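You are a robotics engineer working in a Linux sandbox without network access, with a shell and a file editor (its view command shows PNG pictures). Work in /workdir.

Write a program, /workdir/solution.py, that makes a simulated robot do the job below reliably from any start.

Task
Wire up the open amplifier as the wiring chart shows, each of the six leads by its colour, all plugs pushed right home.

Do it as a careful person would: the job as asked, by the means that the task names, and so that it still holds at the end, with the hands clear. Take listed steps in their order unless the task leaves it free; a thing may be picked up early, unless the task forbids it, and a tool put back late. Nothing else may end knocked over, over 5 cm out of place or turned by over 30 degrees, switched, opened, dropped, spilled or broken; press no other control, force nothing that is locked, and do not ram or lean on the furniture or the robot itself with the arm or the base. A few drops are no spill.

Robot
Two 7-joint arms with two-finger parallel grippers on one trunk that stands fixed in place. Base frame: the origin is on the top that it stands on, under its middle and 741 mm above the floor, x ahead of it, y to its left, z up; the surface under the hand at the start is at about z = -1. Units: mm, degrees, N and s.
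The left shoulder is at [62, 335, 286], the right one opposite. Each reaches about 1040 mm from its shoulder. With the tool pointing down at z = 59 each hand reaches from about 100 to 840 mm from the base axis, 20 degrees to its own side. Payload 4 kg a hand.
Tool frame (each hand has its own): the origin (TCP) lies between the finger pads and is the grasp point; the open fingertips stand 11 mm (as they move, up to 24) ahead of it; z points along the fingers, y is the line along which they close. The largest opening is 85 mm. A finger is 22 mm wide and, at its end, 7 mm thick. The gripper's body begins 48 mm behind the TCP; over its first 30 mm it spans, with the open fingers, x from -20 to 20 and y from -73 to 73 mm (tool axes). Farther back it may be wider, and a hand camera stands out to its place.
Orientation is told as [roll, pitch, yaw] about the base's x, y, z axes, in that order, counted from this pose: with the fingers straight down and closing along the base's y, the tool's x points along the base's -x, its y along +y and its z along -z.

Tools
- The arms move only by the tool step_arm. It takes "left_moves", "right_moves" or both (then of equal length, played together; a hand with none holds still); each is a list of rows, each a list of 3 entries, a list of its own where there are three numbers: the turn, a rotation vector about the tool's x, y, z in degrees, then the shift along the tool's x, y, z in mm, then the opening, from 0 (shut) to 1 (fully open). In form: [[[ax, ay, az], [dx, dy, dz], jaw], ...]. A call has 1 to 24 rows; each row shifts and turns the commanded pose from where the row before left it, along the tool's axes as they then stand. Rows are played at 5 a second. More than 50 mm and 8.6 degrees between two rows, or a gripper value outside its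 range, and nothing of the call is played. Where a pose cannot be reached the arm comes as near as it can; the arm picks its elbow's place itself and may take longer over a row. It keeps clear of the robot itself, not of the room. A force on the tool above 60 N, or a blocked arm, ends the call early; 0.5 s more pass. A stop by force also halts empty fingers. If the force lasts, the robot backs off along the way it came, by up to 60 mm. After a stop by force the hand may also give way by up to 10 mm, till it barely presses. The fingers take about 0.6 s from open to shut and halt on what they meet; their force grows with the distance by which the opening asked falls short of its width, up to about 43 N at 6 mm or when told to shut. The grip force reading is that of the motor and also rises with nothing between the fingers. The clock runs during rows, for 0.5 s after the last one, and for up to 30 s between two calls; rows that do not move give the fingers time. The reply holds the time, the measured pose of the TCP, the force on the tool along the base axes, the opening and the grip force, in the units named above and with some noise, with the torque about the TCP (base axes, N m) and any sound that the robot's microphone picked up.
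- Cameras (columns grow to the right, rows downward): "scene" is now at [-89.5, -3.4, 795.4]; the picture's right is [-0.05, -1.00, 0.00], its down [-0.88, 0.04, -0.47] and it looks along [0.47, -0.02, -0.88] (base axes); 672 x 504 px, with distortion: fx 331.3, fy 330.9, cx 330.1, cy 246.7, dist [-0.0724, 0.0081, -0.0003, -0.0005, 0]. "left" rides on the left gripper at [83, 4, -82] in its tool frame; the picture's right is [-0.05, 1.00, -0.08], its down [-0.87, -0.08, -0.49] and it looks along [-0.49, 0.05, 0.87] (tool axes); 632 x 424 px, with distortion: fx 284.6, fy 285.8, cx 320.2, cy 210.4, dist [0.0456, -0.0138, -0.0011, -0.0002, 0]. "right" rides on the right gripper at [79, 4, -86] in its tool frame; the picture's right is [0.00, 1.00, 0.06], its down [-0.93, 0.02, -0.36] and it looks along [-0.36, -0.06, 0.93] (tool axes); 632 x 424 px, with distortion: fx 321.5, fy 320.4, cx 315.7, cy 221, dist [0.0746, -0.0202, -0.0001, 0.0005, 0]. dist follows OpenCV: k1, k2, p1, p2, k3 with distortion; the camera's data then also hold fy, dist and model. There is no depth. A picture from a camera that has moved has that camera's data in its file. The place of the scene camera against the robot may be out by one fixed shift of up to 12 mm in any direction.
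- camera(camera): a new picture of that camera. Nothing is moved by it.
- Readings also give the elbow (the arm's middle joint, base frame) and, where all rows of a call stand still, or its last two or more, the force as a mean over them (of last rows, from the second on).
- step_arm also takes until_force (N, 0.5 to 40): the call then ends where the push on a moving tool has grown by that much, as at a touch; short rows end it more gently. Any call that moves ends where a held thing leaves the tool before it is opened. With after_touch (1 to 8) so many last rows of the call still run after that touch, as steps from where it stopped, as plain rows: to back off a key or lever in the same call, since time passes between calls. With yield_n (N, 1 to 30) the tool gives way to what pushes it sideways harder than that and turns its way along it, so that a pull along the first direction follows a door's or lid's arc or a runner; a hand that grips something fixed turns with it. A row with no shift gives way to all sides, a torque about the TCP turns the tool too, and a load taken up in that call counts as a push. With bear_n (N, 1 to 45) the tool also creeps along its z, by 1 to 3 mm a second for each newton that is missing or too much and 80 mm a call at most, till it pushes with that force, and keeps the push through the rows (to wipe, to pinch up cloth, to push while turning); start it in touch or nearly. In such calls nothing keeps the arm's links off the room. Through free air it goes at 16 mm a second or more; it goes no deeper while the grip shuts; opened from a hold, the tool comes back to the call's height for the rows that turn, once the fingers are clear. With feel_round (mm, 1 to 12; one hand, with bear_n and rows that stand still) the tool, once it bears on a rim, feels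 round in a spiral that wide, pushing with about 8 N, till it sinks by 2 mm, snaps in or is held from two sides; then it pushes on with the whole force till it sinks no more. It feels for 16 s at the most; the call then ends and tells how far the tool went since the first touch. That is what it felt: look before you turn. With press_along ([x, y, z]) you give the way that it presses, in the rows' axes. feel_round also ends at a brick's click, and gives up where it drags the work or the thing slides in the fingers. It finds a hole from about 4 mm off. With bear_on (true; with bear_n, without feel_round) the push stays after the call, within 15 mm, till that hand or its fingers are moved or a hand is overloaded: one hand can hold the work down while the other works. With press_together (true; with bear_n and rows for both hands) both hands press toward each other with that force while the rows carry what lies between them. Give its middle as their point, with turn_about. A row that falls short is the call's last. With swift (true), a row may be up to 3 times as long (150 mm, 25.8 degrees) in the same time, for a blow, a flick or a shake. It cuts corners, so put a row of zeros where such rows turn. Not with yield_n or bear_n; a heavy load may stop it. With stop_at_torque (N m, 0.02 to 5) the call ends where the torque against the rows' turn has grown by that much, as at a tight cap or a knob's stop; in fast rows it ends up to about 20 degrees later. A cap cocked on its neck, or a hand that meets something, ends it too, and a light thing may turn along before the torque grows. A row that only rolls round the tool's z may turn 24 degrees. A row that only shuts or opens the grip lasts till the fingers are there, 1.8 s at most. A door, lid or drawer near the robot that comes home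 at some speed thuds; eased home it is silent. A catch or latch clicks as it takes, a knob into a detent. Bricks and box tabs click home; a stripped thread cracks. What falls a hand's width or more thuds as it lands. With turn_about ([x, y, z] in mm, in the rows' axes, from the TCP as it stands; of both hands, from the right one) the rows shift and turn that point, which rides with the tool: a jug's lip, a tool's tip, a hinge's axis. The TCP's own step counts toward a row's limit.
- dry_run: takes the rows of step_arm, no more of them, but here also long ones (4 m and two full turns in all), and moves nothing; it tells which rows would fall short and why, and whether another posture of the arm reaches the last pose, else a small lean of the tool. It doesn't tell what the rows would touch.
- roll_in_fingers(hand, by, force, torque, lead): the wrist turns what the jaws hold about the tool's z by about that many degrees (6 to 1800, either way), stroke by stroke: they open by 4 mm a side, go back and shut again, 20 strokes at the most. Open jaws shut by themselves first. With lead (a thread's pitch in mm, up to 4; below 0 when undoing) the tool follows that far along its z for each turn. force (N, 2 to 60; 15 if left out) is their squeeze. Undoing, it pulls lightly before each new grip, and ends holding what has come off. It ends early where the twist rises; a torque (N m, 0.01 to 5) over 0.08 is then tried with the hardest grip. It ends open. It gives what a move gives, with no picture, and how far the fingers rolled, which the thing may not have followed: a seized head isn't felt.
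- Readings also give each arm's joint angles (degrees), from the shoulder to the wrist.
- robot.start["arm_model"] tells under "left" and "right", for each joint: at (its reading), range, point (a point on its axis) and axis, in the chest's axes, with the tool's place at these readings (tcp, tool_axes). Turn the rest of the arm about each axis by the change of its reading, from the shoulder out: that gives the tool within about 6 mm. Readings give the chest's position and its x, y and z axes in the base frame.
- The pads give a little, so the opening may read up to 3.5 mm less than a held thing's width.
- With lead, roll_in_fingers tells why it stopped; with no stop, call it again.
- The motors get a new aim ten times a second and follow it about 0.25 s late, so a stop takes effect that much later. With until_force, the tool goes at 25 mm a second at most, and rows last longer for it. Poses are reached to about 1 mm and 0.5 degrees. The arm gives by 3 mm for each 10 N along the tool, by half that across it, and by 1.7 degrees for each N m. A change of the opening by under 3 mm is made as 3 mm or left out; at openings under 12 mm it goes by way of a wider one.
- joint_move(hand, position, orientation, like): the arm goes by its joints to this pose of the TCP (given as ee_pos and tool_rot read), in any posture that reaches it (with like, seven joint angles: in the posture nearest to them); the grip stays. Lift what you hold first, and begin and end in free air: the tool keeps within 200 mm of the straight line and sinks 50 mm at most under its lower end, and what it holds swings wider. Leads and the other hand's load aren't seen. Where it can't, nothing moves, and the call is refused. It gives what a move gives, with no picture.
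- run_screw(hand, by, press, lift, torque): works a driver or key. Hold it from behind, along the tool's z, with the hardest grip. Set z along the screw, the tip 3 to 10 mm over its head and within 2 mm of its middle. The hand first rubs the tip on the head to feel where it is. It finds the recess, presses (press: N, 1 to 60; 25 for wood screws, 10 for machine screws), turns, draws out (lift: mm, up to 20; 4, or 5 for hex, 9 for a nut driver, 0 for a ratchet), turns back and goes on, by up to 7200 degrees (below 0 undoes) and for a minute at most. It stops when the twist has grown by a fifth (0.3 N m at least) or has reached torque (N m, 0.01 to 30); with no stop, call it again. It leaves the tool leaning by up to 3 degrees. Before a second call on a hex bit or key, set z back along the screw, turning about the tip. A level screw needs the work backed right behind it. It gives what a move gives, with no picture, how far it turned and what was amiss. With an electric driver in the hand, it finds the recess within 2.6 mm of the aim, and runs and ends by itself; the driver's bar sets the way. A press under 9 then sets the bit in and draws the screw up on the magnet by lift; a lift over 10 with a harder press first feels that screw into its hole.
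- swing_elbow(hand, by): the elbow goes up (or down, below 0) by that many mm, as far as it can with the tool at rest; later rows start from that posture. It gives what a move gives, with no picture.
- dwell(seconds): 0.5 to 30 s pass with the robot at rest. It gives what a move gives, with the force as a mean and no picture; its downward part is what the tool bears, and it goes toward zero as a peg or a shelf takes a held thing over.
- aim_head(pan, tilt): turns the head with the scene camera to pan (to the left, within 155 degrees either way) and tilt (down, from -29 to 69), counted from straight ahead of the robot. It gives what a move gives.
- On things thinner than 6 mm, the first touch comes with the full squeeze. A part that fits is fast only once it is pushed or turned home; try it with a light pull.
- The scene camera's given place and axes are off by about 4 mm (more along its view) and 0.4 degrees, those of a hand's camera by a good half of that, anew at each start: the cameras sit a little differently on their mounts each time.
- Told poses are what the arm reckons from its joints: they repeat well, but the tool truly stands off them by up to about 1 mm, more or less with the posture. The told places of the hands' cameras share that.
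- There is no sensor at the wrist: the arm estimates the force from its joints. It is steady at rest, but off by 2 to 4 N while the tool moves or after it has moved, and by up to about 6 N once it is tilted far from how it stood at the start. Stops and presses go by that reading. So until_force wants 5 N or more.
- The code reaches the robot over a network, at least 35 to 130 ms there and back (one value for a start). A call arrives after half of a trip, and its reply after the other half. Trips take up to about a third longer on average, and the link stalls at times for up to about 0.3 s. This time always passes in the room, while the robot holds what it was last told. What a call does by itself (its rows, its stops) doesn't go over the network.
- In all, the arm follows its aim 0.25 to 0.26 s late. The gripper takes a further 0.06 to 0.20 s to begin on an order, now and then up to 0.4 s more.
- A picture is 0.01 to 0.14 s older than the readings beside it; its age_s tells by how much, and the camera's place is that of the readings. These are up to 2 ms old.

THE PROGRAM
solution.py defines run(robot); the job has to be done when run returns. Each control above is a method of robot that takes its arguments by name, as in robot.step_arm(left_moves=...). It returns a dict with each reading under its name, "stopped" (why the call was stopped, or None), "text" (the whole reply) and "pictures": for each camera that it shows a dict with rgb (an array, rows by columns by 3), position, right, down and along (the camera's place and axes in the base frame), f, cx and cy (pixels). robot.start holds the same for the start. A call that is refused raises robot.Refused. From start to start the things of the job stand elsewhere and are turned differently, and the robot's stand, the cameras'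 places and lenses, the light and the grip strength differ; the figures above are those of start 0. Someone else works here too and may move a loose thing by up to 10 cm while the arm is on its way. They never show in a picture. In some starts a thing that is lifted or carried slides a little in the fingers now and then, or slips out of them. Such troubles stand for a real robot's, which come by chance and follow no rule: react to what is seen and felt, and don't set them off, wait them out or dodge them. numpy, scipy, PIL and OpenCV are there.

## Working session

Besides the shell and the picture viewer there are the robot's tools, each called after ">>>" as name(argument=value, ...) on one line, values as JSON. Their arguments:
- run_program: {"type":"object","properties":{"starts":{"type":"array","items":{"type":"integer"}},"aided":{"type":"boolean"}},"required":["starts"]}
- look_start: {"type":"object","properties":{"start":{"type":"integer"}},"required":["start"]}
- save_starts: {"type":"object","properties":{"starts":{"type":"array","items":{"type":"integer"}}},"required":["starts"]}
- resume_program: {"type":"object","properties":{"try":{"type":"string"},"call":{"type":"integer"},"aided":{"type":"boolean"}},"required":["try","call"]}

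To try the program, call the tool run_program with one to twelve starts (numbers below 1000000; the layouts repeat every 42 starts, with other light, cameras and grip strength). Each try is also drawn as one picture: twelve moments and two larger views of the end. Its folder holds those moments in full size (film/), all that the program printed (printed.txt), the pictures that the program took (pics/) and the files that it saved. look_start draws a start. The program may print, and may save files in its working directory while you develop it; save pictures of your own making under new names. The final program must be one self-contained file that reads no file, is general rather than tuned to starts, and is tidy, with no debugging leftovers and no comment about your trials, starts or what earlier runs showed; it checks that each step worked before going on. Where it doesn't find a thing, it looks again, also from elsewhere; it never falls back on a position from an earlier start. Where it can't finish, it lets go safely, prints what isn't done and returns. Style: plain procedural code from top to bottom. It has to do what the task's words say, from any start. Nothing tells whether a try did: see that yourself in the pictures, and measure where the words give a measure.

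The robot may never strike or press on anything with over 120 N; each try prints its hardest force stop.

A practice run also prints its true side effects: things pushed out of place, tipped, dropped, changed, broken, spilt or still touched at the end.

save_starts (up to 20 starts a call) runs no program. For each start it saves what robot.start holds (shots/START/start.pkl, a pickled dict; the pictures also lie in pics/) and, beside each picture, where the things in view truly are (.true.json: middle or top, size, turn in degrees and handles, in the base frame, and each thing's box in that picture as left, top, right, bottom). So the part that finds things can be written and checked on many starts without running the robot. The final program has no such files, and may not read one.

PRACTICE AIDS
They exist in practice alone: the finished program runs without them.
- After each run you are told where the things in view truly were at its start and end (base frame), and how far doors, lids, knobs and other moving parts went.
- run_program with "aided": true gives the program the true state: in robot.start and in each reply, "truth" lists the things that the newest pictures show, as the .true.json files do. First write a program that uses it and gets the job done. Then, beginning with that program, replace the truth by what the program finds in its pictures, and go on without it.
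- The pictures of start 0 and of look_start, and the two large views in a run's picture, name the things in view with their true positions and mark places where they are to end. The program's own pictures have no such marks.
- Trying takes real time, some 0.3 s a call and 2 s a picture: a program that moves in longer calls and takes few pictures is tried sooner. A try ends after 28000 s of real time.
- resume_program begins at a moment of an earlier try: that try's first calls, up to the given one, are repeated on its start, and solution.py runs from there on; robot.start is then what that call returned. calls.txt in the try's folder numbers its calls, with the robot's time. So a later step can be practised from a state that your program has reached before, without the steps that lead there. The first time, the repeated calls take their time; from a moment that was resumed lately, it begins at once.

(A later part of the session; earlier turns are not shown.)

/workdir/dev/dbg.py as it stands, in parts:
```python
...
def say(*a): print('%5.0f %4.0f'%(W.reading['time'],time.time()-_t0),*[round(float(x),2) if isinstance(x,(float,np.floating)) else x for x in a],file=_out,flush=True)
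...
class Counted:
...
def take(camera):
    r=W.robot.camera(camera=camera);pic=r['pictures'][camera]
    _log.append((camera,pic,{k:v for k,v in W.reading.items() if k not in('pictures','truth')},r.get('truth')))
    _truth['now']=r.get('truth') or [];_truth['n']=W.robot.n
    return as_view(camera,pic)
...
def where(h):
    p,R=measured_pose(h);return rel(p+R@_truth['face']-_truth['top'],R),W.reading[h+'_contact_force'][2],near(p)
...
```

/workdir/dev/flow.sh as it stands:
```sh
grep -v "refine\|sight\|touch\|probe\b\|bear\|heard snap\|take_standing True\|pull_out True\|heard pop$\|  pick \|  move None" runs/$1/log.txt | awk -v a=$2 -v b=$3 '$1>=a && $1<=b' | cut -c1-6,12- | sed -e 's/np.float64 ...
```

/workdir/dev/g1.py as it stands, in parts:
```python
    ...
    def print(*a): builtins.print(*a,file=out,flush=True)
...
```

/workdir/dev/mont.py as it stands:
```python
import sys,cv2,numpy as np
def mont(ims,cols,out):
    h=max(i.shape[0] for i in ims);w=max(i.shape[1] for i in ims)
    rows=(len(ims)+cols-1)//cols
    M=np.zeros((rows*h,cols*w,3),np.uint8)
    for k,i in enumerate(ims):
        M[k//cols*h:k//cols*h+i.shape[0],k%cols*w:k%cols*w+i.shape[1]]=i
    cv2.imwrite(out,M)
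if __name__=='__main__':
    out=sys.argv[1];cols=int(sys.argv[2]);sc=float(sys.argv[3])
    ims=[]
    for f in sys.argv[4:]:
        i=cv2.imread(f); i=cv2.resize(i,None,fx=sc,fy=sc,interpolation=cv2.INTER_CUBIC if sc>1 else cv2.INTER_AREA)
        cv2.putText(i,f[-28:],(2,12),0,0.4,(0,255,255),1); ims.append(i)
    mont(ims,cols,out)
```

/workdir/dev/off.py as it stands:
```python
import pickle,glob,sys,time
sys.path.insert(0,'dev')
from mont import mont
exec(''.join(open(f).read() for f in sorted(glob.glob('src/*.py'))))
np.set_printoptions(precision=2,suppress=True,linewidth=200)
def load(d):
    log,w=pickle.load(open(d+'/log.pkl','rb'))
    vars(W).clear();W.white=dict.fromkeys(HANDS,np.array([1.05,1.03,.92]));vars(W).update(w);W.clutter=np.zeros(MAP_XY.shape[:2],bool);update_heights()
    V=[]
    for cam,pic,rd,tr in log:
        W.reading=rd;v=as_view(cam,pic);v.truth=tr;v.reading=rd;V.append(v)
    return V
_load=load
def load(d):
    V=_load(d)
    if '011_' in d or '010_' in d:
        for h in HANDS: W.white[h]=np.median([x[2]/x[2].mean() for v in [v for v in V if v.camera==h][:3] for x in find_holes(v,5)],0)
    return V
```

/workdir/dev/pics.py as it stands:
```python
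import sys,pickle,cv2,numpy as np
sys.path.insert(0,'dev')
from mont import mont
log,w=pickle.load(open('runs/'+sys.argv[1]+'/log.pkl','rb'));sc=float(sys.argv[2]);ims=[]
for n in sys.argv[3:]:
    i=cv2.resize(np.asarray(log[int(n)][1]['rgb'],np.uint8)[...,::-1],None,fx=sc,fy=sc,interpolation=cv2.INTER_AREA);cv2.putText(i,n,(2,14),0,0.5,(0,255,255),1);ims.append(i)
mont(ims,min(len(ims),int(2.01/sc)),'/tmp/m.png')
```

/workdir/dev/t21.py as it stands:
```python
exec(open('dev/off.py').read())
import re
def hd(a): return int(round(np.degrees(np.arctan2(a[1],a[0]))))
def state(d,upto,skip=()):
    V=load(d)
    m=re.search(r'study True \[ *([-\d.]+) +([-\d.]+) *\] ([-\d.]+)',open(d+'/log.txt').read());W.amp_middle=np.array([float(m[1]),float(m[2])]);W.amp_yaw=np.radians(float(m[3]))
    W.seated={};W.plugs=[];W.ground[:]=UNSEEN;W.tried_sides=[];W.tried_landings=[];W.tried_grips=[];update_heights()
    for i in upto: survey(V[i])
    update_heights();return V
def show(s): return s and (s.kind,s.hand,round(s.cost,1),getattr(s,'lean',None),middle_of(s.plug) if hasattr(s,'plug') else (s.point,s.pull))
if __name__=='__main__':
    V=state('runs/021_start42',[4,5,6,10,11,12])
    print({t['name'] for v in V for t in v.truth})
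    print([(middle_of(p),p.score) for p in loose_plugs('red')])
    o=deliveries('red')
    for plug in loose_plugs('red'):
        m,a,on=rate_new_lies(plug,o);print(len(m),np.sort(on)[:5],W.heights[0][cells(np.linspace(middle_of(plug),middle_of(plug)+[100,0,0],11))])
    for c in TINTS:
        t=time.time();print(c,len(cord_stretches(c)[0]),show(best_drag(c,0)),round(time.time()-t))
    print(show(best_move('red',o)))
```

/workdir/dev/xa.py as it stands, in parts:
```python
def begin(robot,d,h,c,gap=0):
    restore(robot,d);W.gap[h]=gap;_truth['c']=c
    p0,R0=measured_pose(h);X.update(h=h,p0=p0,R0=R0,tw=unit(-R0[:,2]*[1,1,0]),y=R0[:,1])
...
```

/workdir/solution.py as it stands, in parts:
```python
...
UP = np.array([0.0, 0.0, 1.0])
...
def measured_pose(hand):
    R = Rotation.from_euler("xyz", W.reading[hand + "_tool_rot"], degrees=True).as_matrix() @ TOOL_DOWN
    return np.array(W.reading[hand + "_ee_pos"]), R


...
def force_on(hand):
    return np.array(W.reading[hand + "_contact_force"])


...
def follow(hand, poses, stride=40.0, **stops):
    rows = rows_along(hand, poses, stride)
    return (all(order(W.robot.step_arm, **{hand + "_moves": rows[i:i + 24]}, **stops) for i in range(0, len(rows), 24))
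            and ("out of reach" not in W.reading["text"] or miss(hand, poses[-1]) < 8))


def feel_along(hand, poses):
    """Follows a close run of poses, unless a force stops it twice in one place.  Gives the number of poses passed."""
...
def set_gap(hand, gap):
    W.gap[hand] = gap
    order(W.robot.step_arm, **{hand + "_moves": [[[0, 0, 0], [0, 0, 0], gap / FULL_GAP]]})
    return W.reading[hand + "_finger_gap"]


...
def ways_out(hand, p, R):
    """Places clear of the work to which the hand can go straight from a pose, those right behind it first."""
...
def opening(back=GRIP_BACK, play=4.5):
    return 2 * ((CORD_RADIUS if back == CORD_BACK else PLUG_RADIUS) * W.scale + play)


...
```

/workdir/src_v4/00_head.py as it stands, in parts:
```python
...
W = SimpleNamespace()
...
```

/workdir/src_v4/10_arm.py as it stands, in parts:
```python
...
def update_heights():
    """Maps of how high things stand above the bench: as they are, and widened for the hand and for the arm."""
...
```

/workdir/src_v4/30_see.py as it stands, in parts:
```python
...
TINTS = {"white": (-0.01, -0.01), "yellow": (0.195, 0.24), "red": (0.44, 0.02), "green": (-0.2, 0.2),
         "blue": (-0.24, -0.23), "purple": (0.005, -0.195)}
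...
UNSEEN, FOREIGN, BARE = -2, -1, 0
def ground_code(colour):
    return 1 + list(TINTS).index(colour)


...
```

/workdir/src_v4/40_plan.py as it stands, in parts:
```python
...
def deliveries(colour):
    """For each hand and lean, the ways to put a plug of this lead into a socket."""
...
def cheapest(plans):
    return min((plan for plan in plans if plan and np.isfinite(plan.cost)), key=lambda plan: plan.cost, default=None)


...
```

```bash
cd /workdir && sh dev/flow.sh 026_start58 740 1200 160; echo;  sh dev/flow.sh 026_start90 100 500 160
```

```text
 742 move ('right','[ 197 -234 4] h96 t0 s1.75','back 39 lean -45 flip 1 cost 11.6',([ 257.3,-259.8,22.7]))
 742 find red move #56 ['[ 197 -234 4] h96 t0 s1.75','[ 211 -213 4] h93 t0 s1.75'] [([212,-213,3],90),([198,-234,3],90)]
 765 take_up FAILED tip 59.01 ([198,-234,3],90) call 393
 776 move ('left','[ 198 -235 4] h96 t0 s1.73','back 39 lean 0 flip -1 cost 11.7',([ 266.8,-280 ,21.8]))
 776 find red move #59 ['[ 212 -214 4] h93 t0 s1.76','[ 198 -235 4] h96 t0 s1.73'] [([212,-213,3],90),([198,-234,3],90)]
 812 take_up FAILED tip 90.55 ([197,-231,3],90) call 412
 823 move ('left','[ 196 -231 4] h104 t0 s1.76','back 39 lean -25 flip -1 cost 14.5',([ 188.5,-151.4,24.2]))
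 823 find red move #62 ['[ 212 -212 4] h90 t0 s1.80','[ 196 -231 4] h104 t0 s1.76'] [([214,-212,3],90),([197,-231,3],90)]
 842 take_up [-39 0 1.9] tip -1.36 ([191,-231,4],93) call 426
 868 move ('left','[ 163 -151 7] h170 t14 s1.71','back 39 lean 25 flip 1 cost 10.4',([ 205.3,-263.2,24.2]))
 868 find red move #65 ['[ 156 -128 5] h148 t5 s1.80','[ 163 -151 7] h170 t14 s1.71'] [([155,-128,3],90),([162,-152,3],90)]
 900 take_up FAILED tip 97.58 ([162,-153,3],90) call 450
 916 move ('left','[ 162 -151 4] h178 t0 s1.71','back 39 lean 0 flip 1 cost 10.4',([ 201.6,-225.6,21.8]))
 916 find red move #68 ['[ 154 -126 4] h147 t0 s1.80','[ 162 -151 4] h178 t0 s1.71'] [([154,-127,3],90),([162,-153,3],90)]
 939 take_up [39.9 0 16.9] tip -0.49 ([160,-162,6],93) call 463
 968 move ('left','[ 171 -229 4] h-171 t0 s1.77','back 39 lean 0 flip 1 cost 10.2',([ 228.8,-289.1,21.8]))
 968 find red move #72 ['[ 163 -207 4] h152 t0 s1.79','[ 171 -229 4] h-171 t0 s1.77'] [([163,-207,3],89),([170,-231,3],90)]
 990 take_up [39.4 0 15.3] tip -1.71 ([168,-236,4],91) call 486
 1016 move ('left','[ 206 -308 4] h-135 t0 s1.52','back 39 lean 45 flip 1 cost 11.8',([ 239.5,-336.2,22.7]))
 1016 find red move #76 ['[ 194 -301 4] h-173 t0 s1.58','[ 206 -308 4] h-135 t0 s1.52'] [([190,-303,3],90),([207,-312,3],90)]
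 1036 take_up [21.5 -0 46.5] tip -0.14 ([211,-315,3],90) call 508
 1065 move ('right','[ 204 -364 5] h-150 t4 s1.80','back 12 lean 45 flip -1 cost 8.2',([ 200.3,-289.2,22.7]))
 1065 find red move #80 ['[ 204 -364 5] h-150 t4 s1.80','[ 231 -370 4] h-98 t0 s1.72'] [([204,-366,4],87),([232,-373,3],90)]
 1092 take_up FAILED tip 62.34 ([232,-373,3],90) call 529
 1110 move ('left','[ 205 -365 5] h-149 t3 s1.80','back 12 lean 45 flip 1 cost 8.1',([ 200.5,-290.3,22.7]))
 1110 find red move #85 ['[ 205 -365 5] h-149 t3 s1.80','[ 231 -371 4] h-98 t0 s1.74'] [([204,-366,4],87),([232,-373,3],90)]
 1140 take_up [ 4.1 0 26.1] tip -1.66 ([204,-366,4],87) call 548
 1170 find red pick #90 ['[ 236 -314 4] h-84 t0 s1.80','[ 193 -296 4] h-155 t0 s1.80'] [([194,-298,3],90),([238,-317,3],90)]
 1186 take_up [ 5.1 -0 33.6] tip -0.92 ([194,-298,3],90) call 573
 1186 route sock 4 side -10 way (-168,241) [ 42 58 -0 68 -18 85 -26] 1.8 rank 0/21

 112 move ('right','[197 214 -3] h-71 t0 s1.78','back 12 lean 0 flip -1 cost 8.2',([225.7,253.4,15.1]))
 112 find yellow move #14 ['[197 214 -3] h-71 t0 s1.78','[126 229 -3] h-122 t0 s1.78'] [([125,229,-3],90),([197,214,-3],90)]
 120 REFUSED joint_move it found no way there; nothing moved
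 144 take_up [-11.4 -0 18.3] tip 0.72 ([197,214,-3],90) call 53
 176 move ('right','[221 266 1] h157 t23 s1.48','back 39 lean 25 flip 1 cost 12',([226.3,344.8,17.5]))
 176 find yellow move #18 ['[211 257 -1] h-170 t9 s1.50','[221 266 1] h157 t23 s1.48'] [([207,255,-3],88),([221,268,-2],82)]
 207 take_up FAILED tip 102.69 ([221,268,-2],82) call 80
 218 find yellow pick #21 ['[212 256 -3] h-166 t2 s1.53','[220 267 4] h154 t50 s1.52'] [([207,255,-3],88),([221,268,-2],82)]
 238 take_up FAILED tip 102.85 ([218,267,-2],82) call 97
 252 move ('right','[219 263 3] h148 t41 s1.37','back 39 lean 45 flip 1 cost 13.5',([212.4,321 ,16 ]))
 252 find yellow move #25 ['[210 255 -2] h-174 t7 s1.51','[219 263 3] h148 t41 s1.37'] [([207,254,-3],87),([218,267,-2],82)]
 274 take_up FAILED tip 91.03 ([218,267,-2],82) call 116
 285 move ('right','[219 263 3] h147 t42 s1.37','back 39 lean 45 flip 1 cost 18.4',([212.5,321.1,16 ]))
 285 DRAG ('left',([323.7,222.9,-7.7]),([ 90 ,155.9,0 ]),(16.04320556991661))
 285 find yellow drag #28 ['[211 255 -1] h-173 t13 s1.52','[219 263 3] h147 t42 s1.37'] [([207,254,-3],87),([218,267,-2],82)]
 324 dragged [([329,328,0],90),([312,330,-2],82)] call 135
 335 move ('left','[329 329 -3] h-128 t0 s1.45','back 39 lean 45 flip -1 cost 15.5',([289.,366.,16]))
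 335 find yellow move #30 ['[319 331 -3] h-159 t0 s1.51','[329 329 -3] h-128 t0 s1.45'] [([329,328,0],90),([312,330,-2],82)]
 348 take_up FAILED tip 58.86 ([329,328,0],90) call 143
 362 move ('left','[330 329 -3] h-127 t0 s1.44','back 39 lean 25 flip -1 cost 19.3',([270 ,301 ,17.5]))
 362 DRAG ('left',([409.6,377.8,-7.7]),([130.,0.,0]),(14.751717965020298))
 362 find yellow drag #33 ['[316 331 -1] h-154 t11 s1.51','[330 329 -3] h-127 t0 s1.44'] [([329,328,0],90),([312,330,-2],82)]
 400 dragged [([440,342,-3],89),([434,357,-2],86)] call 160
 407 move ('left','[435 357 -3] h-169 t3 s1.69','back 12 lean 25 flip -1 cost 8.8',([374.6,400.2,17.5]))
 407 find yellow move #35 ['[435 357 -3] h-169 t3 s1.69'] [([440,342,-3],89),([434,357,-2],86)]
 426 take_up FAILED tip 96.34 ([433,357,-2],87) call 175
 445 move ('left','[476 366 -1] h15 t9 s1.27','back 12 lean 0 flip 1 cost 13.4',([386.8,393.9,15.1]))
 445 find yellow move #40 ['[476 366 -1] h15 t9 s1.27'] [([441,342,-3],90),([433,357,-2],87)]
 466 take_up FAILED tip 109.52 ([439,346,-3],90) call 196
 476 move ('left','[435 364 0] h-176 t18 s1.80','back 39 lean 45 flip -1 cost 13.2',([379.3,355.5,16 ]))
 476 find yellow move #43 ['[435 364 0] h-176 t18 s1.80','[441 347 1] h-149 t-21 s1.76'] [([439,346,-3],90),([432,364,-2],86)]
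 486 take_up FAILED tip 74.31 ([439,346,-3],90) call 204
 500 find red pick #46 ['[ 126 -107 -3] h68 t0 s1.80','[ 101 -127 -3] h35 t0 s1.65'] [([101,-125,-3],90),([126,-105,-3],90)]
```

```bash
cd /workdir && grep -v "sight\|touch\|refine\|snap\|  move None" runs/026_start54/log.txt | awk '$1>=1170 && $1<=1700' | cut -c1-6,12-170 | sed -e 's/np.float64//g; s/\.0\b//g; s/  */ /g; s/array//g'; grep study runs/026_start54/log.txt | cut -c1-80
```

```text
 1173 pick ('left', '[360. 454. 6.] h-67 t0 s1.80', 'lean 40 gap 22 cost 15.9 onward 14.3 sock 0')
 1181 pick ('left', '[359. 457. 6.] h-70 t0 s1.78', 'lean 40 gap 22 cost 15.9 onward 14.3 sock 0')
 1181 find white pick #81 ['[359. 457. 6.] h-70 t0 s1.78', '[306. 478. 6.] h-114 t0 s1.75'] [([306, 476, 5], 90), ([362, 455, 5], 90)]
 1194 take_up [11. 0. 31.9] back 19.3 gap 14 39.9 tip z -0.82 ([363, 455, 5], 90) call 637
 1194 route sock 0 side 80 way (144, 259) [-51. 45. 0. 122. -25. 61. -7.] 14.3 rank 0/10
 1248 probe [-0.2 -0.1 9.7] 1.6 ([248, 363, 67], 2)
 1255 bear 16 False [-0.3 -0.3 2.2] -5.4 ([248, 363, 60], 3) | -0.2,8.8,4,2 0.1,8,4,2 -0.2,6.2,4,2 -0,4.5,4,2 -0.1,3.7,8,2 -0.2,3.2,10,2 -0.5,2.5,12
 1268 bear 35 True [-5.8 -0.2 21.3] -1.4 ([248, 363, 56], 2) | -6.9,26.8,5,3 -6.8,25.2,6,3 -6.7,25.2,11,3 -6.7,25.1,20,3 -6,22,18,2! -6,21.3,21,2 -
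 1268 GAP #85 0 ([248, 363, 56], 2) 9.34
 1268 PUSH 0 True left probes 1 shoulder 1 lean 40 tip -0.82 err (([ 0., -0., 11.]), 2, 2) call 675
 1296 no view left [ 96. 285.4 6.4]
 1296 no view right [ 96. 285.4 6.4]
 1301 pick None
 1301 PULL ('left', 0, (35), (28.19949384036927))
 1301 find white pull #90 [] [([66, 395, 5], 90), ([248, 363, 56], 1)]
 1315 take_standing True 14
 1315 route sock 0 side 100 way (72, 226) [-65. 48. 0. 128. -33. 58. -2.] 14.2 rank 0/5
 1315 heard pop
 1317 pull_out True 14
 1361 probe [-0.1 0. 12.9] -0.8 ([248, 363, 67], 2)
 1368 bear 16 False [ 0.2 -0.1 5.1] -6.1 ([248, 363, 60], 3) | 0.1,11.6,4,2 0.1,10.8,6,2 -0,9,5,2 -0,7.6,5,3 0.1,6.8,8,3 0.3,6.4,11,2 -0.2,5.5,14,
 1386 bear 35 True [-0.5 0.2 27.8] -1.4 ([248, 363, 55], 2) | -5.1,31.1,11,3 -5.1,31.1,16,3 -5.1,31.1,22,3 -5.2,31,31,3 -5,30.6,35,3 -4.9,30.5,6,3 -
 1386 GAP #94 0 ([248, 363, 55], 2) 8.99
 1386 PUSH 0 True left probes 1 shoulder 1 lean 35 tip -0.82 err (([ 0., -0., 12.]), 2, 2) call 743
 1410 pick None
 1410 move ('left', '[251. 495. 6.] h44 t0 s1.74', 'back 12 lean -25 flip 1 cost 14.1', ([260.1, 559.3, 26.7]))
 1410 find white move #97 ['[251. 495. 6.] h44 t0 s1.74'] [([256, 497, 5], 90), ([248, 363, 55], 1)]
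 1423 take_up [15.1 -0. 13.5] back 12.5 gap 14 39.8 tip z -0.41 ([256, 497, 5], 90) call 764
 1452 pick None
 1452 move ('left', '[255. 536. 6.] h65 t0 s1.76', 'back 12 lean -25 flip 1 cost 13.9', ([183.8, 551.9, 26.7]))
 1452 find white move #100 ['[255. 536. 6.] h65 t0 s1.76'] [([259, 539, 5], 90), ([248, 364, 55], 0)]
 1463 take_up [15.7 -0. 13.3] back 12.5 gap 13.6 39.7 tip z -0.41 ([260, 538, 5], 90) call 784
 1489 pick ('right', '[189. 538. 8.] h92 t4 s1.80', 'lean 45 gap 22 cost 10.7 onward 7.5 sock 1')
 1489 find white pick #103 ['[189. 538. 8.] h92 t4 s1.80'] [([191, 541, 6], 81), ([248, 364, 55], 0)]
 1505 take_up [ 7.8 -0. 34.3] back 19.3 gap 14 40.1 tip z 3.07 ([190, 541, 6], 82) call 806
 1505 route None
 1519 pick ('right', '[189. 538. 8.] h92 t4 s1.80', 'lean 35 gap 22 cost 14.1 onward 9 sock 1')
 1530 pick ('right', '[190. 539. 8.] h91 t6 s1.77', 'lean 55 gap 22 cost 13.7 onward 6.3 sock 1')
 1530 move ('left', '[190. 539. 8.] h91 t6 s1.77', 'back 12 lean -25 flip 1 cost 13.9', ([211.9, 556.3, 26.7]))
 1530 find white pick #107 ['[190. 539. 8.] h91 t6 s1.77'] [([190, 541, 6], 81), ([248, 364, 55], 0)]
 1548 take_up [ 4.4 -0. 36. ] back 19.3 gap 14 39.6 tip z 3.57 ([190, 541, 6], 82) call 828
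 1548 route sock 1 side -80 way False [ 62. 45. -0. 97. -68. 22. -81.] 7.4 rank 2/4
 1566 PUSH 1 False right probes 0 shoulder 0 lean 55 tip 3.57 err None call 835
 1603 pick ('right', '[190. 539. 8.] h91 t6 s1.77', 'lean 35 gap 22 cost 17.4 onward 9 sock 1')
 1617 pick None
 1617 move ('left', '[195. 503. 6.] h73 t0 s1.79', 'back 12 lean -25 flip 1 cost 13.8', ([171.8, 545.2, 26.7]))
 1617 find white move #114 ['[195. 503. 6.] h73 t0 s1.79'] [([197, 506, 5], 90), ([248, 364, 55], 0)]
 1645 take_up [16. 0. 13.3] back 12.5 gap 14 40.1 tip z -0.21 ([197, 506, 5], 90) call 865
 1678 pick None
 1678 move ('left', '[185. 483. 6.] h62 t0 s1.78', 'back 12 lean -25 flip 1 cost 13.8', ([189.3, 549.5, 26.7]))
 1678 find white move #117 ['[185. 483. 6.] h62 t0 s1.78'] [([189, 487, 5], 90), ([248, 364, 55], 0)]
 1690 take_up [14.8 -0. 13.9] back 12.5 gap 14 39.8 tip z -0.21 ([190, 487, 5], 90) call 885
   78   68 study True [331.9 245.9] 8.94 -0.54 1.081 [array([0.9, 2.8, 1.1]), ar
```

```bash
cd /workdir && awk '$1>=1548 && $1<=1600' runs/026_start54/log.txt | cut -c1-200; python dev/pics.py 026_start54 1.0 109 110 111 112; cat dev/t20.py
```

```text
 1548 1931   take_up [ 4.4 -0.  36. ] back 19.3 gap 14.0 39.6 tip z 3.57 ([190.0, 541.0, 6.0], 82) call 828
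 1548 1933   route sock 1 side -80 way False [ 62.  45.  -0.  97. -68.  22. -81.] 7.4 rank 2/4
 1564 1966     sight #109 [0. 0. 0.] []
 1566 1969     sight #110 [0. 0. 0.] []
 1566 1971   PUSH 1 False right probes 0 shoulder 0 lean 55.0 tip 3.57 err None call 835
exec(open('dev/off.py').read())
from multiprocessing import Pool
def hd(a): return int(round(np.degrees(np.arctan2(a[1],a[0]))))
def one(d):
    log,w=pickle.load(open(d+'/log.pkl','rb'));vars(W).update(w);W.clutter=np.zeros(MAP_XY.shape[:2],bool);W.seated={};out=[]
    import re
    m=re.search(r'study True \[ *([-\d.]+) +([-\d.]+) *\] ([-\d.]+)',open(d+'/log.txt').read());W.amp_middle=np.array([float(m[1]),float(m[2])]);W.amp_yaw=np.radians(float(m[3]))
    W.ground[:]=BARE;W.tried_sides=[];W.tried_landings=[];t=time.time();tot=0
    for c in sys.argv[1].split(','):
        c=next(k for k in TINTS if k[0]==c)
        for _ in range(2):
            update_heights();os=[o for h in deliveries(c).values() for l in h for o in l]
            if not os: out.append('NONE');W.seated[open_sockets(c)[0]]=c;continue
            o=cheapest(os);p,R=seated_pose(socket_top(o.socket),o.side,o.lean);tot+=o.cost
            out.append('%d@%d/%d:%.0f(%.0f)'%(o.socket,hd(o.side),o.lean,o.cost,depth_in_loops('left',p[None],R[None])[0]));W.seated[o.socket]=c
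    return d[-2:]+' '+' '.join(out)+' =%.0f %.0fs'%(tot,time.time()-t)
for r in Pool(2).map(one,sorted(sys.argv[2:])): print(r)
```

View /tmp/m.png

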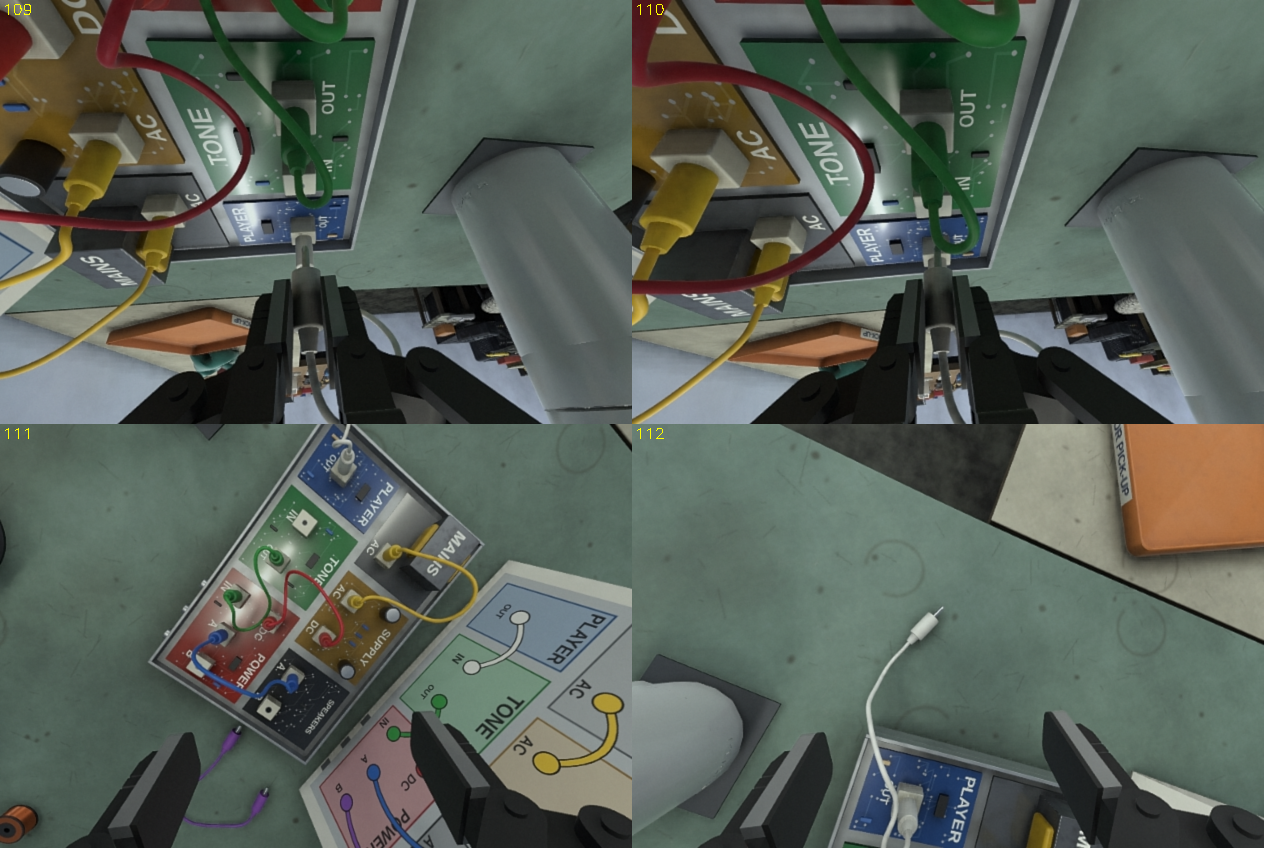

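```bash
cd /workdir && ls runs | grep "^02[1-5]" | tr '\n' ' '; cat > dev/t25.py <<'E'
src=open('dev/t21.py').read().split("if __name__")[0];exec(src)
from multiprocessing import Pool
import itertools,os
def one(d):
    V=state(d,[4,5,6,10,11,12]);ground=W.ground.copy();t=time.time()
    f='/tmp/eff_%s.pkl'%d.split('/')[-1];memo=pickle.load(open(f,'rb')) if os.path.exists(f) else {}
    def effort(c,done):
        key=(c,frozenset(done))
        if key not in memo:
            W.seated={s:k for k in done for s in W.wiring[k]}
            W.ground=np.where(np.isin(ground,[ground_code(k) for k in done]),BARE,ground).astype(np.int8)
            update_heights();o=cheapest([o for h in deliveries(c).values() for l in h for o in l])
            memo[key]=o.cost if o else 40
        return memo[key]
    def rate(order): return [effort(c,order[:i]) for i,c in enumerate(order)]
    def fmt(order): r=rate(order);return ' '.join('%s%.0f'%(c[0],x) for c,x in zip(order,r))+' =%.0f'%sum(r)
    left,order=list(W.wiring),[]
    while left:
        last=min(left,key=lambda c:effort(c,set(left)-{c})**2-effort(c,[])**2);left.remove(last);order.insert(0,last)
    r='%s %s %3.0f | %s | %s | %s %.0fs'%(d[-2:],W.amp_middle.round(),np.degrees(W.amp_yaw),fmt(sorted(W.wiring,key=wiring_turn)),fmt(order),' '.join('%s%.0f'%(c[0],effort(c,[])) for c in TINTS),time.time()-t)
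    pickle.dump(memo,open(f,'wb'));return r
for r in Pool(2).imap(one,sorted(sys.argv[1:])): print(r,flush=True)
E
OMP_NUM_THREADS=1 OPENBLAS_NUM_THREADS=1 timeout 570 python dev/t25.py runs/026_start5[4-9] runs/026_start6*
```

```text
021_start42 021_start43 021_start44 021_start45 021_start46 021_start47 021_start48 021_start49 021_start50 021_start51 021_start52 021_start53 022_start42 023_start42 024_start42 025_start84 025_start92 54 [332. 246.]   9 | y11 r2 g10 b5 w14 p5 =48 | y11 w6 r3 g10 b5 p5 =41 | w2 y11 r2 g2 b1 p1 69s
55 [322. -30.]  -2 | y3 r5 g5 b8 w8 p8 =36 | y3 r5 g5 w8 b8 p8 =36 | w1 y3 r1 g2 b3 p2 72s
56 [341. -19.]  -1 | y4 r4 g6 b8 w8 p9 =39 | y4 r4 g6 b8 p9 w8 =39 | w1 y4 r3 g1 b2 p3 70s
57 [264.  26.]   6 | y6 r6 g9 b8 w10 p10 =49 | y6 r6 g9 w11 b8 p10 =49 | w2 y6 r3 g2 b2 p2 65s
58 [348.   1.]   2 | y2 r3 g5 b6 w6 p7 =29 | y2 r3 g5 b6 p7 w6 =29 | w1 y2 r1 g1 b1 p2 72s
59 [334. -51.]  -5 | y4 r5 g6 b8 w6 p7 =36 | y4 r5 g6 b8 p7 w6 =36 | w2 y4 r3 g2 b2 p3 69s
60 [352.  36.] -16 | y4 r2 g5 b6 w6 p7 =30 | y4 r2 g5 b6 p7 w6 =30 | w1 y4 r1 g2 b1 p1 72s
61 [332.  38.]   4 | y3 r3 g6 b6 w8 p7 =33 | y3 r3 g6 w9 b6 p7 =34 | w3 y3 r2 g2 b1 p2 71s
```

```bash
cd /workdir && (OMP_NUM_THREADS=1 OPENBLAS_NUM_THREADS=1 python dev/t25.py runs/021_* > /tmp/t25.txt 2>&1 &) ; grep -v "refine\|  move None\|  pick " runs/026_start61/log.txt | awk '$1>=2030' | cut -c1-6,12-150 | sed -e 's/np.float64//g; s/\.0\b//g; s/  */ /g; s/array//g' | grep -v "probe\b"; cat runs/026_start61/printed.txt | head
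```

```text
right s allow a turn about the tool's z of: [40, -110]
chest ion: [-0, -0, 285.9]
chest [[1, 0, 0], [0, 1, 0], [0, 0, 1]]
head pilt: [6, 65.3]
right s allow a turn about the tool's z of: [40, -110]
chest ion: [-0, -0, 285.9]
chest [[1, 0, 0], [0, 1, 0], [0, 0, 1]]
head pilt: [6, 65.3]
 2036 find purple pick #154 ['[ 580. -203. 6.] h82 t0 s1.80', '[ 461. -179. 6.] h107 t0 s1.80'] []
 2053 take_up [10.1 0. 31.1] back 19.3 gap 13.1 34.7 tip z 0.66 None call 1105
 2053 route sock 11 side -80 way (-120, 245) [ -5. 49. -0. 124. -71. 57. -8.] 6.1 rank 0/14
 2103 sight #156 [-0.1 -0.1 0. ] [11, 6]
 2104 sight #157 [ 0. 0.1 -0.2] [11, 6]
 2108 touch 16 [0.7 4. 9. ] 4.6 None
 2116 bear 16 False [-0.5 0.1 3.7] -2.2 None | -0.1,6.8,6,None 0.5,6.4,8,None 0.7,5,8,None 0.6,4.5,10,None 0.3,4.3,13,None -0.5,3.7,16,
 2124 touch 14 [-8.1 0. 26.7] 5 None
 2143 STOP step_arm stopped in row 1 (right hand): the held thing left the tool; the commanded pose is now the measured one
 2146 bear 35 False [-3.9 -0.2 23.4] -2 None | -8.6,26,10,None -8.7,25.8,15,None -9.2,25.5,19,None -9.6,25.4,24,None -9.4,25.3,29,None 
 2150 take_standing True 13.1
 2152 pull_out True 13.1
 2152 PUSH 11 False right probes 1 shoulder 1 lean 35 tip 0.66 err None call 1166
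 2171 STAND ASIDE [ 234.2 -316.3 41.6]
 2176 heard thud
 2192 find purple pick #161 ['[ 260. -219. 6.] h127 t0 s1.80', '[ 307. -236. 7.] h2 t5 s1.80'] []
 2205 take_up [ 8.6 0. 32.6] back 19.3 gap 13.1 35.3 tip z 0.87 None call 1191
 2205 route sock 11 side -30 way (-131, 245) [ 12. 56. -0. 86. -31. 81. -24.] 6.9 rank 0/18
 2236 sight #163 [-0.2 -0.2 -0.2] [11, 6]
 2237 sight #164 [-1.1 0.5 -0.8] [11]
 2241 touch 16 [1.1 4.8 9.7] 5.1 None
 2255 bear 16 False [1.4 0.7 4.8] 0.4 None | 0.4,8.5,7,None 0.5,8.4,11,None 0.2,8.4,14,None 2.5,8.7,7,None 1.9,7.5,8,None 1.2,6.3,9,None 1.
 2262 touch 14 [-9.1 -0.8 28.4] 5.1 None
 2266 heard snap
 2268 bear 35 True [-8.9 0.2 23.9] 0.3 None | -9,28.5,8,None -9,28.5,15,None -8.9,27.9,19,None -9.4,27.2,23,None -8.8,24.9,22,None -8.
 2268 GAP #165 1.6 None None
 2272 take_standing True 13.1
 2272 AMP MOVED [0. 4. 4.] step_arm ['push_home', 'pull_out', 'shift', 'follow'] call 1239
 2275 pull_out True 13.1
 2275 PUSH 11 False right probes 2 shoulder 1 lean 40 tip 0.87 err None call 1239
 2275 felt [[1.2, -0.2, -0.8]]
 2275 AMP MOVED [ 0. -6. -4.] step_arm ['deliver', 'stand_aside', 'feel_along', 'follow'] call 1240
 2275 heard pop
 2293 STAND ASIDE [ 350.9 -226.2 43.9]
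 2318 find purple pick #169 ['[ 319. -217. 6.] h10 t0 s1.80', '[ 278. -191. 6.] h-16 t0 s1.59'] []
 2338 take_up [ 9. -0. 32.7] back 19.3 gap 13.1 35 tip z 0.74 None call 1268
 2338 route sock 6 side -170 way (-36, 214) [ 78. 54. -25. 101. 71. 77. 23.] 9.9 rank 0/11
 2372 sight #171 [-2.2 -0.7 -1.6] [11, 6]
 2373 sight #172 [-3.4 -1.2 -0.9] [6]
 2377 touch 16 [0.2 5. 9. ] 9.9 None
 2389 bear 16 False [2.2 0. 4.2] 1 None | 2.2,6.6,7,None 1.9,5.5,9,None 1.9,5.3,11,None 1.8,4.9,14,None 1.8,4.5,15,None 2.1,4.2,17,None 
 2396 touch 14 [-8.5 0.6 28.3] 0.9 None
 2398 heard snap
 2402 bear 35 True [-9.6 0.5 23.4] 2.5 None | -8.6,28.4,7,None -9.2,28.1,12,None -9.2,27.8,17,None -8.8,24.3,15,None! -9.1,23.8,17,None -9
 2402 GAP #173 0.2 None None
 2402 PUSH 6 True left probes 2 shoulder 1 lean 40 tip 0.74 err None call 1308
 2434 find purple pick #177 ['[ 412. -180. 6.] h13 t0 s1.80'] []
 2451 take_up [ 7.1 -0. 33.8] back 19.3 gap 13.1 34.9 tip z 1.04 ([413, -180, 6], 90) call 1333
 2451 route sock 11 side 20 way False [ 32. 63. 0. 62. -34. 86. -40.] 4.5 rank 0/7
 2462 sight #179 [-1.1 -1.4 2.5] [11]
 2463 sight #180 [-3.7 -2.3 0.4] [11]
 2467 touch 16 [0.3 5.4 8. ] 5.8 None
 2509 PUSH 11 False left probes 11 shoulder 0 lean 45 tip 1.04 err None call 1397
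 2545 move ('right', '[ 410. -177. 6.] h3 t0 s1.80', 'back 12 lean 0 flip 1 cost 8.1', ([ 452.7, -178.3, 27. ]))
 2545 find purple move #183 ['[ 410. -177. 6.] h3 t0 s1.80'] [([410, -177, 6], 90)]
 2566 take_up [12.3 0. 17.8] back 12.5 gap 13.1 35.2 tip z 0.82 None call 1422
 2591 find purple pick #186 ['[ 437. -170. 6.] h1 t0 s1.80'] [([439, -170, 6], 90)]
 2610 take_up [ 9.1 0. 32.8] back 19.3 gap 13.1 34.3 tip z 0.76 ([438, -170, 6], 90) call 1445
 2610 route sock 11 side -120 way False [74. 70. -0. 50. 34. 98. 39.] 5.3 rank 0/4
 2620 sight #188 [-3.1 -0.1 -2.5] [11]
 2622 sight #189 [-4.4 -2.3 -0.7] [11]
 2626 touch 16 [0.4 4.3 8. ] 5.6 None
 2637 bear 16 False [-0.1 -0.4 2.7] 3.4 None | -0.2,7,9,None -0.3,6.8,11,None -0.2,6.8,13,None -2.7,6.9,7,None -2.7,6.8,9,None -2.8,6.9,
 2644 touch 14 [-9.4 -0.5 27.8] 4 None
 2649 heard snap
 2652 bear 35 True [-8.3 -0.3 22.7] 3.3 None | -9.4,27.9,6,None -9.4,27.9,11,None -9.4,27.8,14,None -9.5,27.8,17,None -9.7,27.1,21,None -9.
 2652 GAP #190 1 None None
 2652 PUSH 11 True left probes 1 shoulder 1 lean 40 tip 0.76 err None call 1486
 2655 felt [[0.5, -0.7, -3.9]]
 2660 SNAG ['let_go', 'withdraw'] 0 1 [-1.5 -1.2 -4.7] [ 342.5 -129. 161.5] stopped in row 1 (left hand): the force on the tool changed by as
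 2661 felt [[1.2, -1.4, -5.8]]
 2665 SNAG ['let_go', 'withdraw'] 0 1 [ 0.3 -1.9 -4.7] [ 332.8 -124.9 164. ] stopped in row 1 (left hand): the force on the tool changed by as
 2667 felt [[0.8, -1.1, -0.7]]
 2670 SNAG ['let_go', 'withdraw'] 0 1 [ 2.3 0.1 -4.4] [ 348.7 -119.7 151. ] stopped in row 1 (left hand): the force on the tool changed by as
 2671 felt [[0.2, -0.6, -6.3]]
 2675 SNAG ['let_go', 'withdraw'] 0 1 [ 2.7 -0.4 -8.3] [ 348. -120.5 152.2] stopped in row 1 (left hand): the force on the tool changed by as
 2676 felt [[1.3, -0.6, -4.7]]
 2680 SNAG ['let_go', 'withdraw'] 0 1 [ 2.8 1.1 -9.5] [ 346.5 -123. 152.7] stopped in row 1 (left hand): the force on the tool changed by as
 2687 AMP MOVED [ 0. 29. 0.] step_arm ['wire_lead', 'inspect_amp', 'inspect_amp', 'look_down', 'go_and_look', 'set_gap'] call 1512
 2687 heard thud
 2701 END {7: 'yellow', 8: 'yellow', 4: 'red', 9: 'red', 3: 'green', 2: 'green', 5: 'blue', 10: 'blue', 0: 'white', 1: 'white', 6: 'purple', 11: 
```

```bash
cd /workdir && python dev/pics.py 026_start61 1.0 165 189 190 191; awk '$1>=2652' runs/026_start61/log.txt | grep -v "^right\|^chest\|^head" | cut -c1-100 | tail -5; sed -n 1486,1515p runs/026_start61/calls.txt | tr '\n' ';'
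```

```text
 2676 3516    felt [[1.3, -0.6, -4.7]]
 2680 3519   SNAG ['let_go', 'withdraw'] 0 1 [ 2.8  1.1 -9.5] [ 346.5 -123.   152.7] stopped in row 
 2687 3546   AMP MOVED [ 0. 29.  0.] step_arm ['wire_lead', 'inspect_amp', 'inspect_amp', 'look_down
 2687 3546   heard thud
 2701 3552 END {7: 'yellow', 8: 'yellow', 4: 'red', 9: 'red', 3: 'green', 2: 'green', 5: 'blue', 10:
1486 2653.5 s step_arm;1487 2655.1 s step_arm;1488 2655.2 s dry_run;1489 2658.2 s step_arm;1490 2659.5 s step_arm;1491 2660.9 s step_arm;1492 2660.9 s dry_run;1493 2663.9 s step_arm;1494 2665.3 s step_arm;1495 2666.6 s step_arm;1496 2666.7 s dry_run;1497 2669.0 s step_arm;1498 2670.3 s step_arm;1499 2671.4 s step_arm;1500 2671.5 s dry_run;1501 2674.0 s step_arm;1502 2675.3 s step_arm;1503 2676.5 s step_arm;1504 2676.5 s dry_run;1505 2679.0 s step_arm;1506 2680.4 s step_arm;1507 2681.5 s step_arm;1508 2681.6 s dry_run;1509 2683.5 s step_arm;1510 2687.2 s joint_move;1511 2689.2 s step_arm;1512 2689.2 s camera;1513 2700.8 s joint_move;
```

View /tmp/m.png

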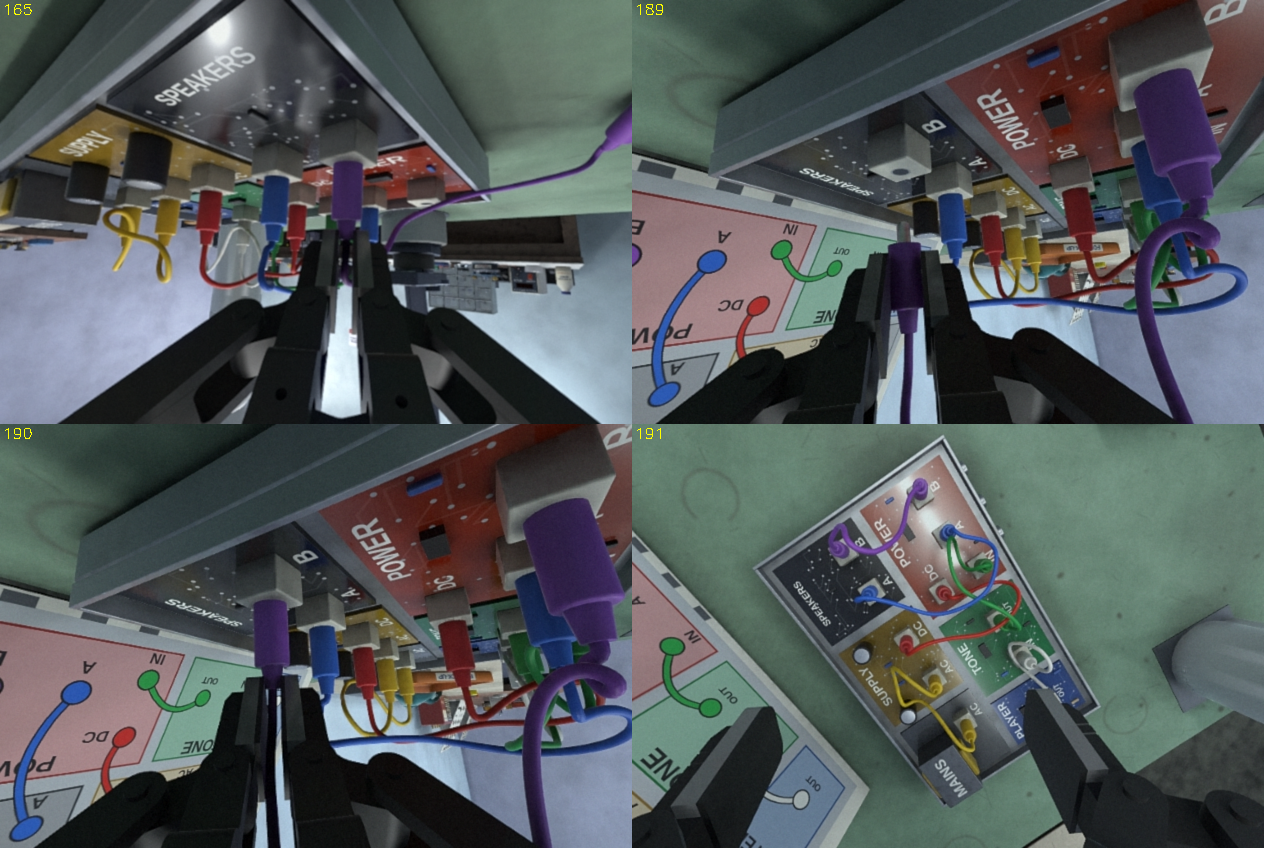

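```bash
cd /workdir && cat dev/res.py; cat dev/xa.py; cat /tmp/t25.txt; grep -c SNAG runs/02[1-6]*/log.txt | grep -v ":0" | tr '\n' ' '; grep -h "AMP MOVED" runs/026*/log.txt | cut -c1-170
```

```text
def restore(robot,d):
    set_up(robot)
    w=pickle.load(open('/workdir/runs/'+d+'/log.pkl','rb'))[1]
    for k in ('camera_fix','white','scale','bench','wiring','amp_middle','amp_yaw','chart','ground','camera_mount','arm'): setattr(W,k,w[k])
    update_heights()
_su=set_up
def set_up(robot):
    st=dict(robot.start)
    if 'arm_model' not in st or any(h not in st.get('pictures',{}) for h in HANDS):
        s0=pickle.load(open('/workdir/shots/0/start.pkl','rb'))
        class F: start=s0
        _su(F);W.robot=robot
        order(robot.dwell,seconds=0.5)
    else: _su(robot)

def begin(robot,d,h,c,gap=0):
    restore(robot,d);W.gap[h]=gap;_truth['c']=c
    p0,R0=measured_pose(h);X.update(h=h,p0=p0,R0=R0,tw=unit(-R0[:,2]*[1,1,0]),y=R0[:,1])
X={}
def T(s=''):
    h=X['h'];p,R=measured_pose(h);R0=X['R0']
    f=p+R@[6,0,25]-X['p0']-R0@[6,0,25]
    t=min((t for t in W.reading['truth'] if t['name']==_truth['c']+' plug'),key=lambda t:norm(t['centre']-p))
    say(s,rel(f,R0),'rot',rel(np.degrees(rotvec(R@R0.T)),R0),'F',rel(np.array(W.reading[h+'_contact_force']),R0),t['centre'],t['tilt'])
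runs/025_start92/log.txt:1 runs/026_start57/log.txt:1 runs/026_start61/log.txt:6  2272 2839   AMP MOVED [0. 4. 4.] step_arm ['push_home', 'pull_out', 'shift', 'follow'] call 1239
 2275 2848   AMP MOVED [ 0. -6. -4.] step_arm ['deliver', 'stand_aside', 'feel_along', 'follow'] call 1240
 2687 3546   AMP MOVED [ 0. 29.  0.] step_arm ['wire_lead', 'inspect_amp', 'inspect_amp', 'look_down', 'go_and_look', 'set_gap'] call 1512
```

```bash
cd /workdir && cat > dev/xs.py <<'E'

def run(robot):
    begin(Counted(robot),'026_start61','left','purple',5.5);h='left'
    W.seated={s:c for c in W.wiring for s in W.wiring[c]};update_heights()
    def shot(n,cam):
        cv2.imwrite('x_%s.png'%n,take(cam).rgb[...,::-1].astype(np.uint8))
    set_gap(h,opening());p,R=measured_pose(h);c=p-25*R[:,2]+4*UP
    feel_along(h,[(c,R)]);shot('a',h);shot('as','scene')
    end=ways_out(h,c,R)[0];say(p,end)
    say(feel_along(h,[(end,R)]),force_on(h));shot('b',h);shot('bs','scene')
    follow(h,[(0.5*(c+measured_pose(h)[0]),R)],16.0)
    set_gap(h,70);shot('c',h)
    say(feel_along(h,[(end,R)]),force_on(h));shot('d',h);shot('ds','scene')
    print(open('log.txt').read())
E
cat src/*.py dev/dbg.py dev/res.py dev/xa.py dev/xs.py > solution.py; python -m py_compile solution.py
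```

```text
(no output)
```

>>> resume_program(try="026_start61", call=1485, aided=true)

```text
start 61: the program ran to its end; ended at 2674 s after 14 calls; force stops 0; side effects: none; picture: runs/027_start61/film.png
truly, at the start (base frame, mm): yellow lead middle [42.0, 189.0, 2.0]; yellow plug middle [68.0, 127.0, 6.0], turned -136.0 degrees; yellow plug middle [101.0, 130.0, 6.0], turned 46.0 degrees; red lead middle [227.0, -252.0, 2.0]; red plug middle [209.0, -166.0, 6.0], turned 12.0 degrees; red plug middle [272.0, -193.0, 6.0], turned 1.0 degrees; white lead middle [361.0, 352.0, 4.0]; white plug middle [329.0, 278.0, 6.0], turned -7.0 degrees; white plug middle [368.0, 273.0, 6.0], turned -8.0 degrees; green lead middle [400.0, -216.0, 2.0]; green plug middle [313.0, -196.0, 6.0], turned -113.0 degrees; green plug middle [363.0, -151.0, 6.0], turned -111.0 degrees; blue lead middle [417.0, 353.0, 3.0]; blue plug middle [439.0, 278.0, 6.0], turned 29.0 degrees; blue plug middle [473.0, 298.0, 6.0], turned 33.0 degrees; purple lead middle [515.0, -260.0, 2.0]
truly, at the end (base frame, mm): yellow lead middle [339.0, 105.0, 74.0]; yellow plug middle [354.0, 126.0, 60.0], turned -108.0 degrees; yellow plug middle [358.0, 65.0, 61.0], turned -178.0 degrees; red lead middle [300.0, 13.0, 91.0]; red plug middle [306.0, -11.0, 56.0], turned 128.0 degrees; red plug middle [362.0, 14.0, 56.0], turned 113.0 degrees; white lead middle [269.0, 100.0, 79.0]; white plug middle [262.0, 156.0, 54.0], turned 38.0 degrees; white plug middle [267.0, 91.0, 54.0], turned -73.0 degrees; green lead middle [278.0, -11.0, 92.0]; green plug middle [261.0, -14.0, 54.0], turned -76.0 degrees; green plug middle [271.0, 44.0, 59.0], turned 145.0 degrees;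 blue lead middle [300.0, -31.0, 103.0]; blue plug middle [366.0, -45.0, 56.0], turned -55.0 degrees; blue plug middle [277.0, -56.0, 56.0], turned -7.0 degrees; purple lead middle [321.0, -270.0, 4.0]
 2664 2711 [359.3 -99.9  76.3] [ 335.7 -140.6  192.4]
 2669 2714 1 [-0.7 -1.4 -1.7]
 2674 2718 1 [-1.6 -2.3 -1.1]
```

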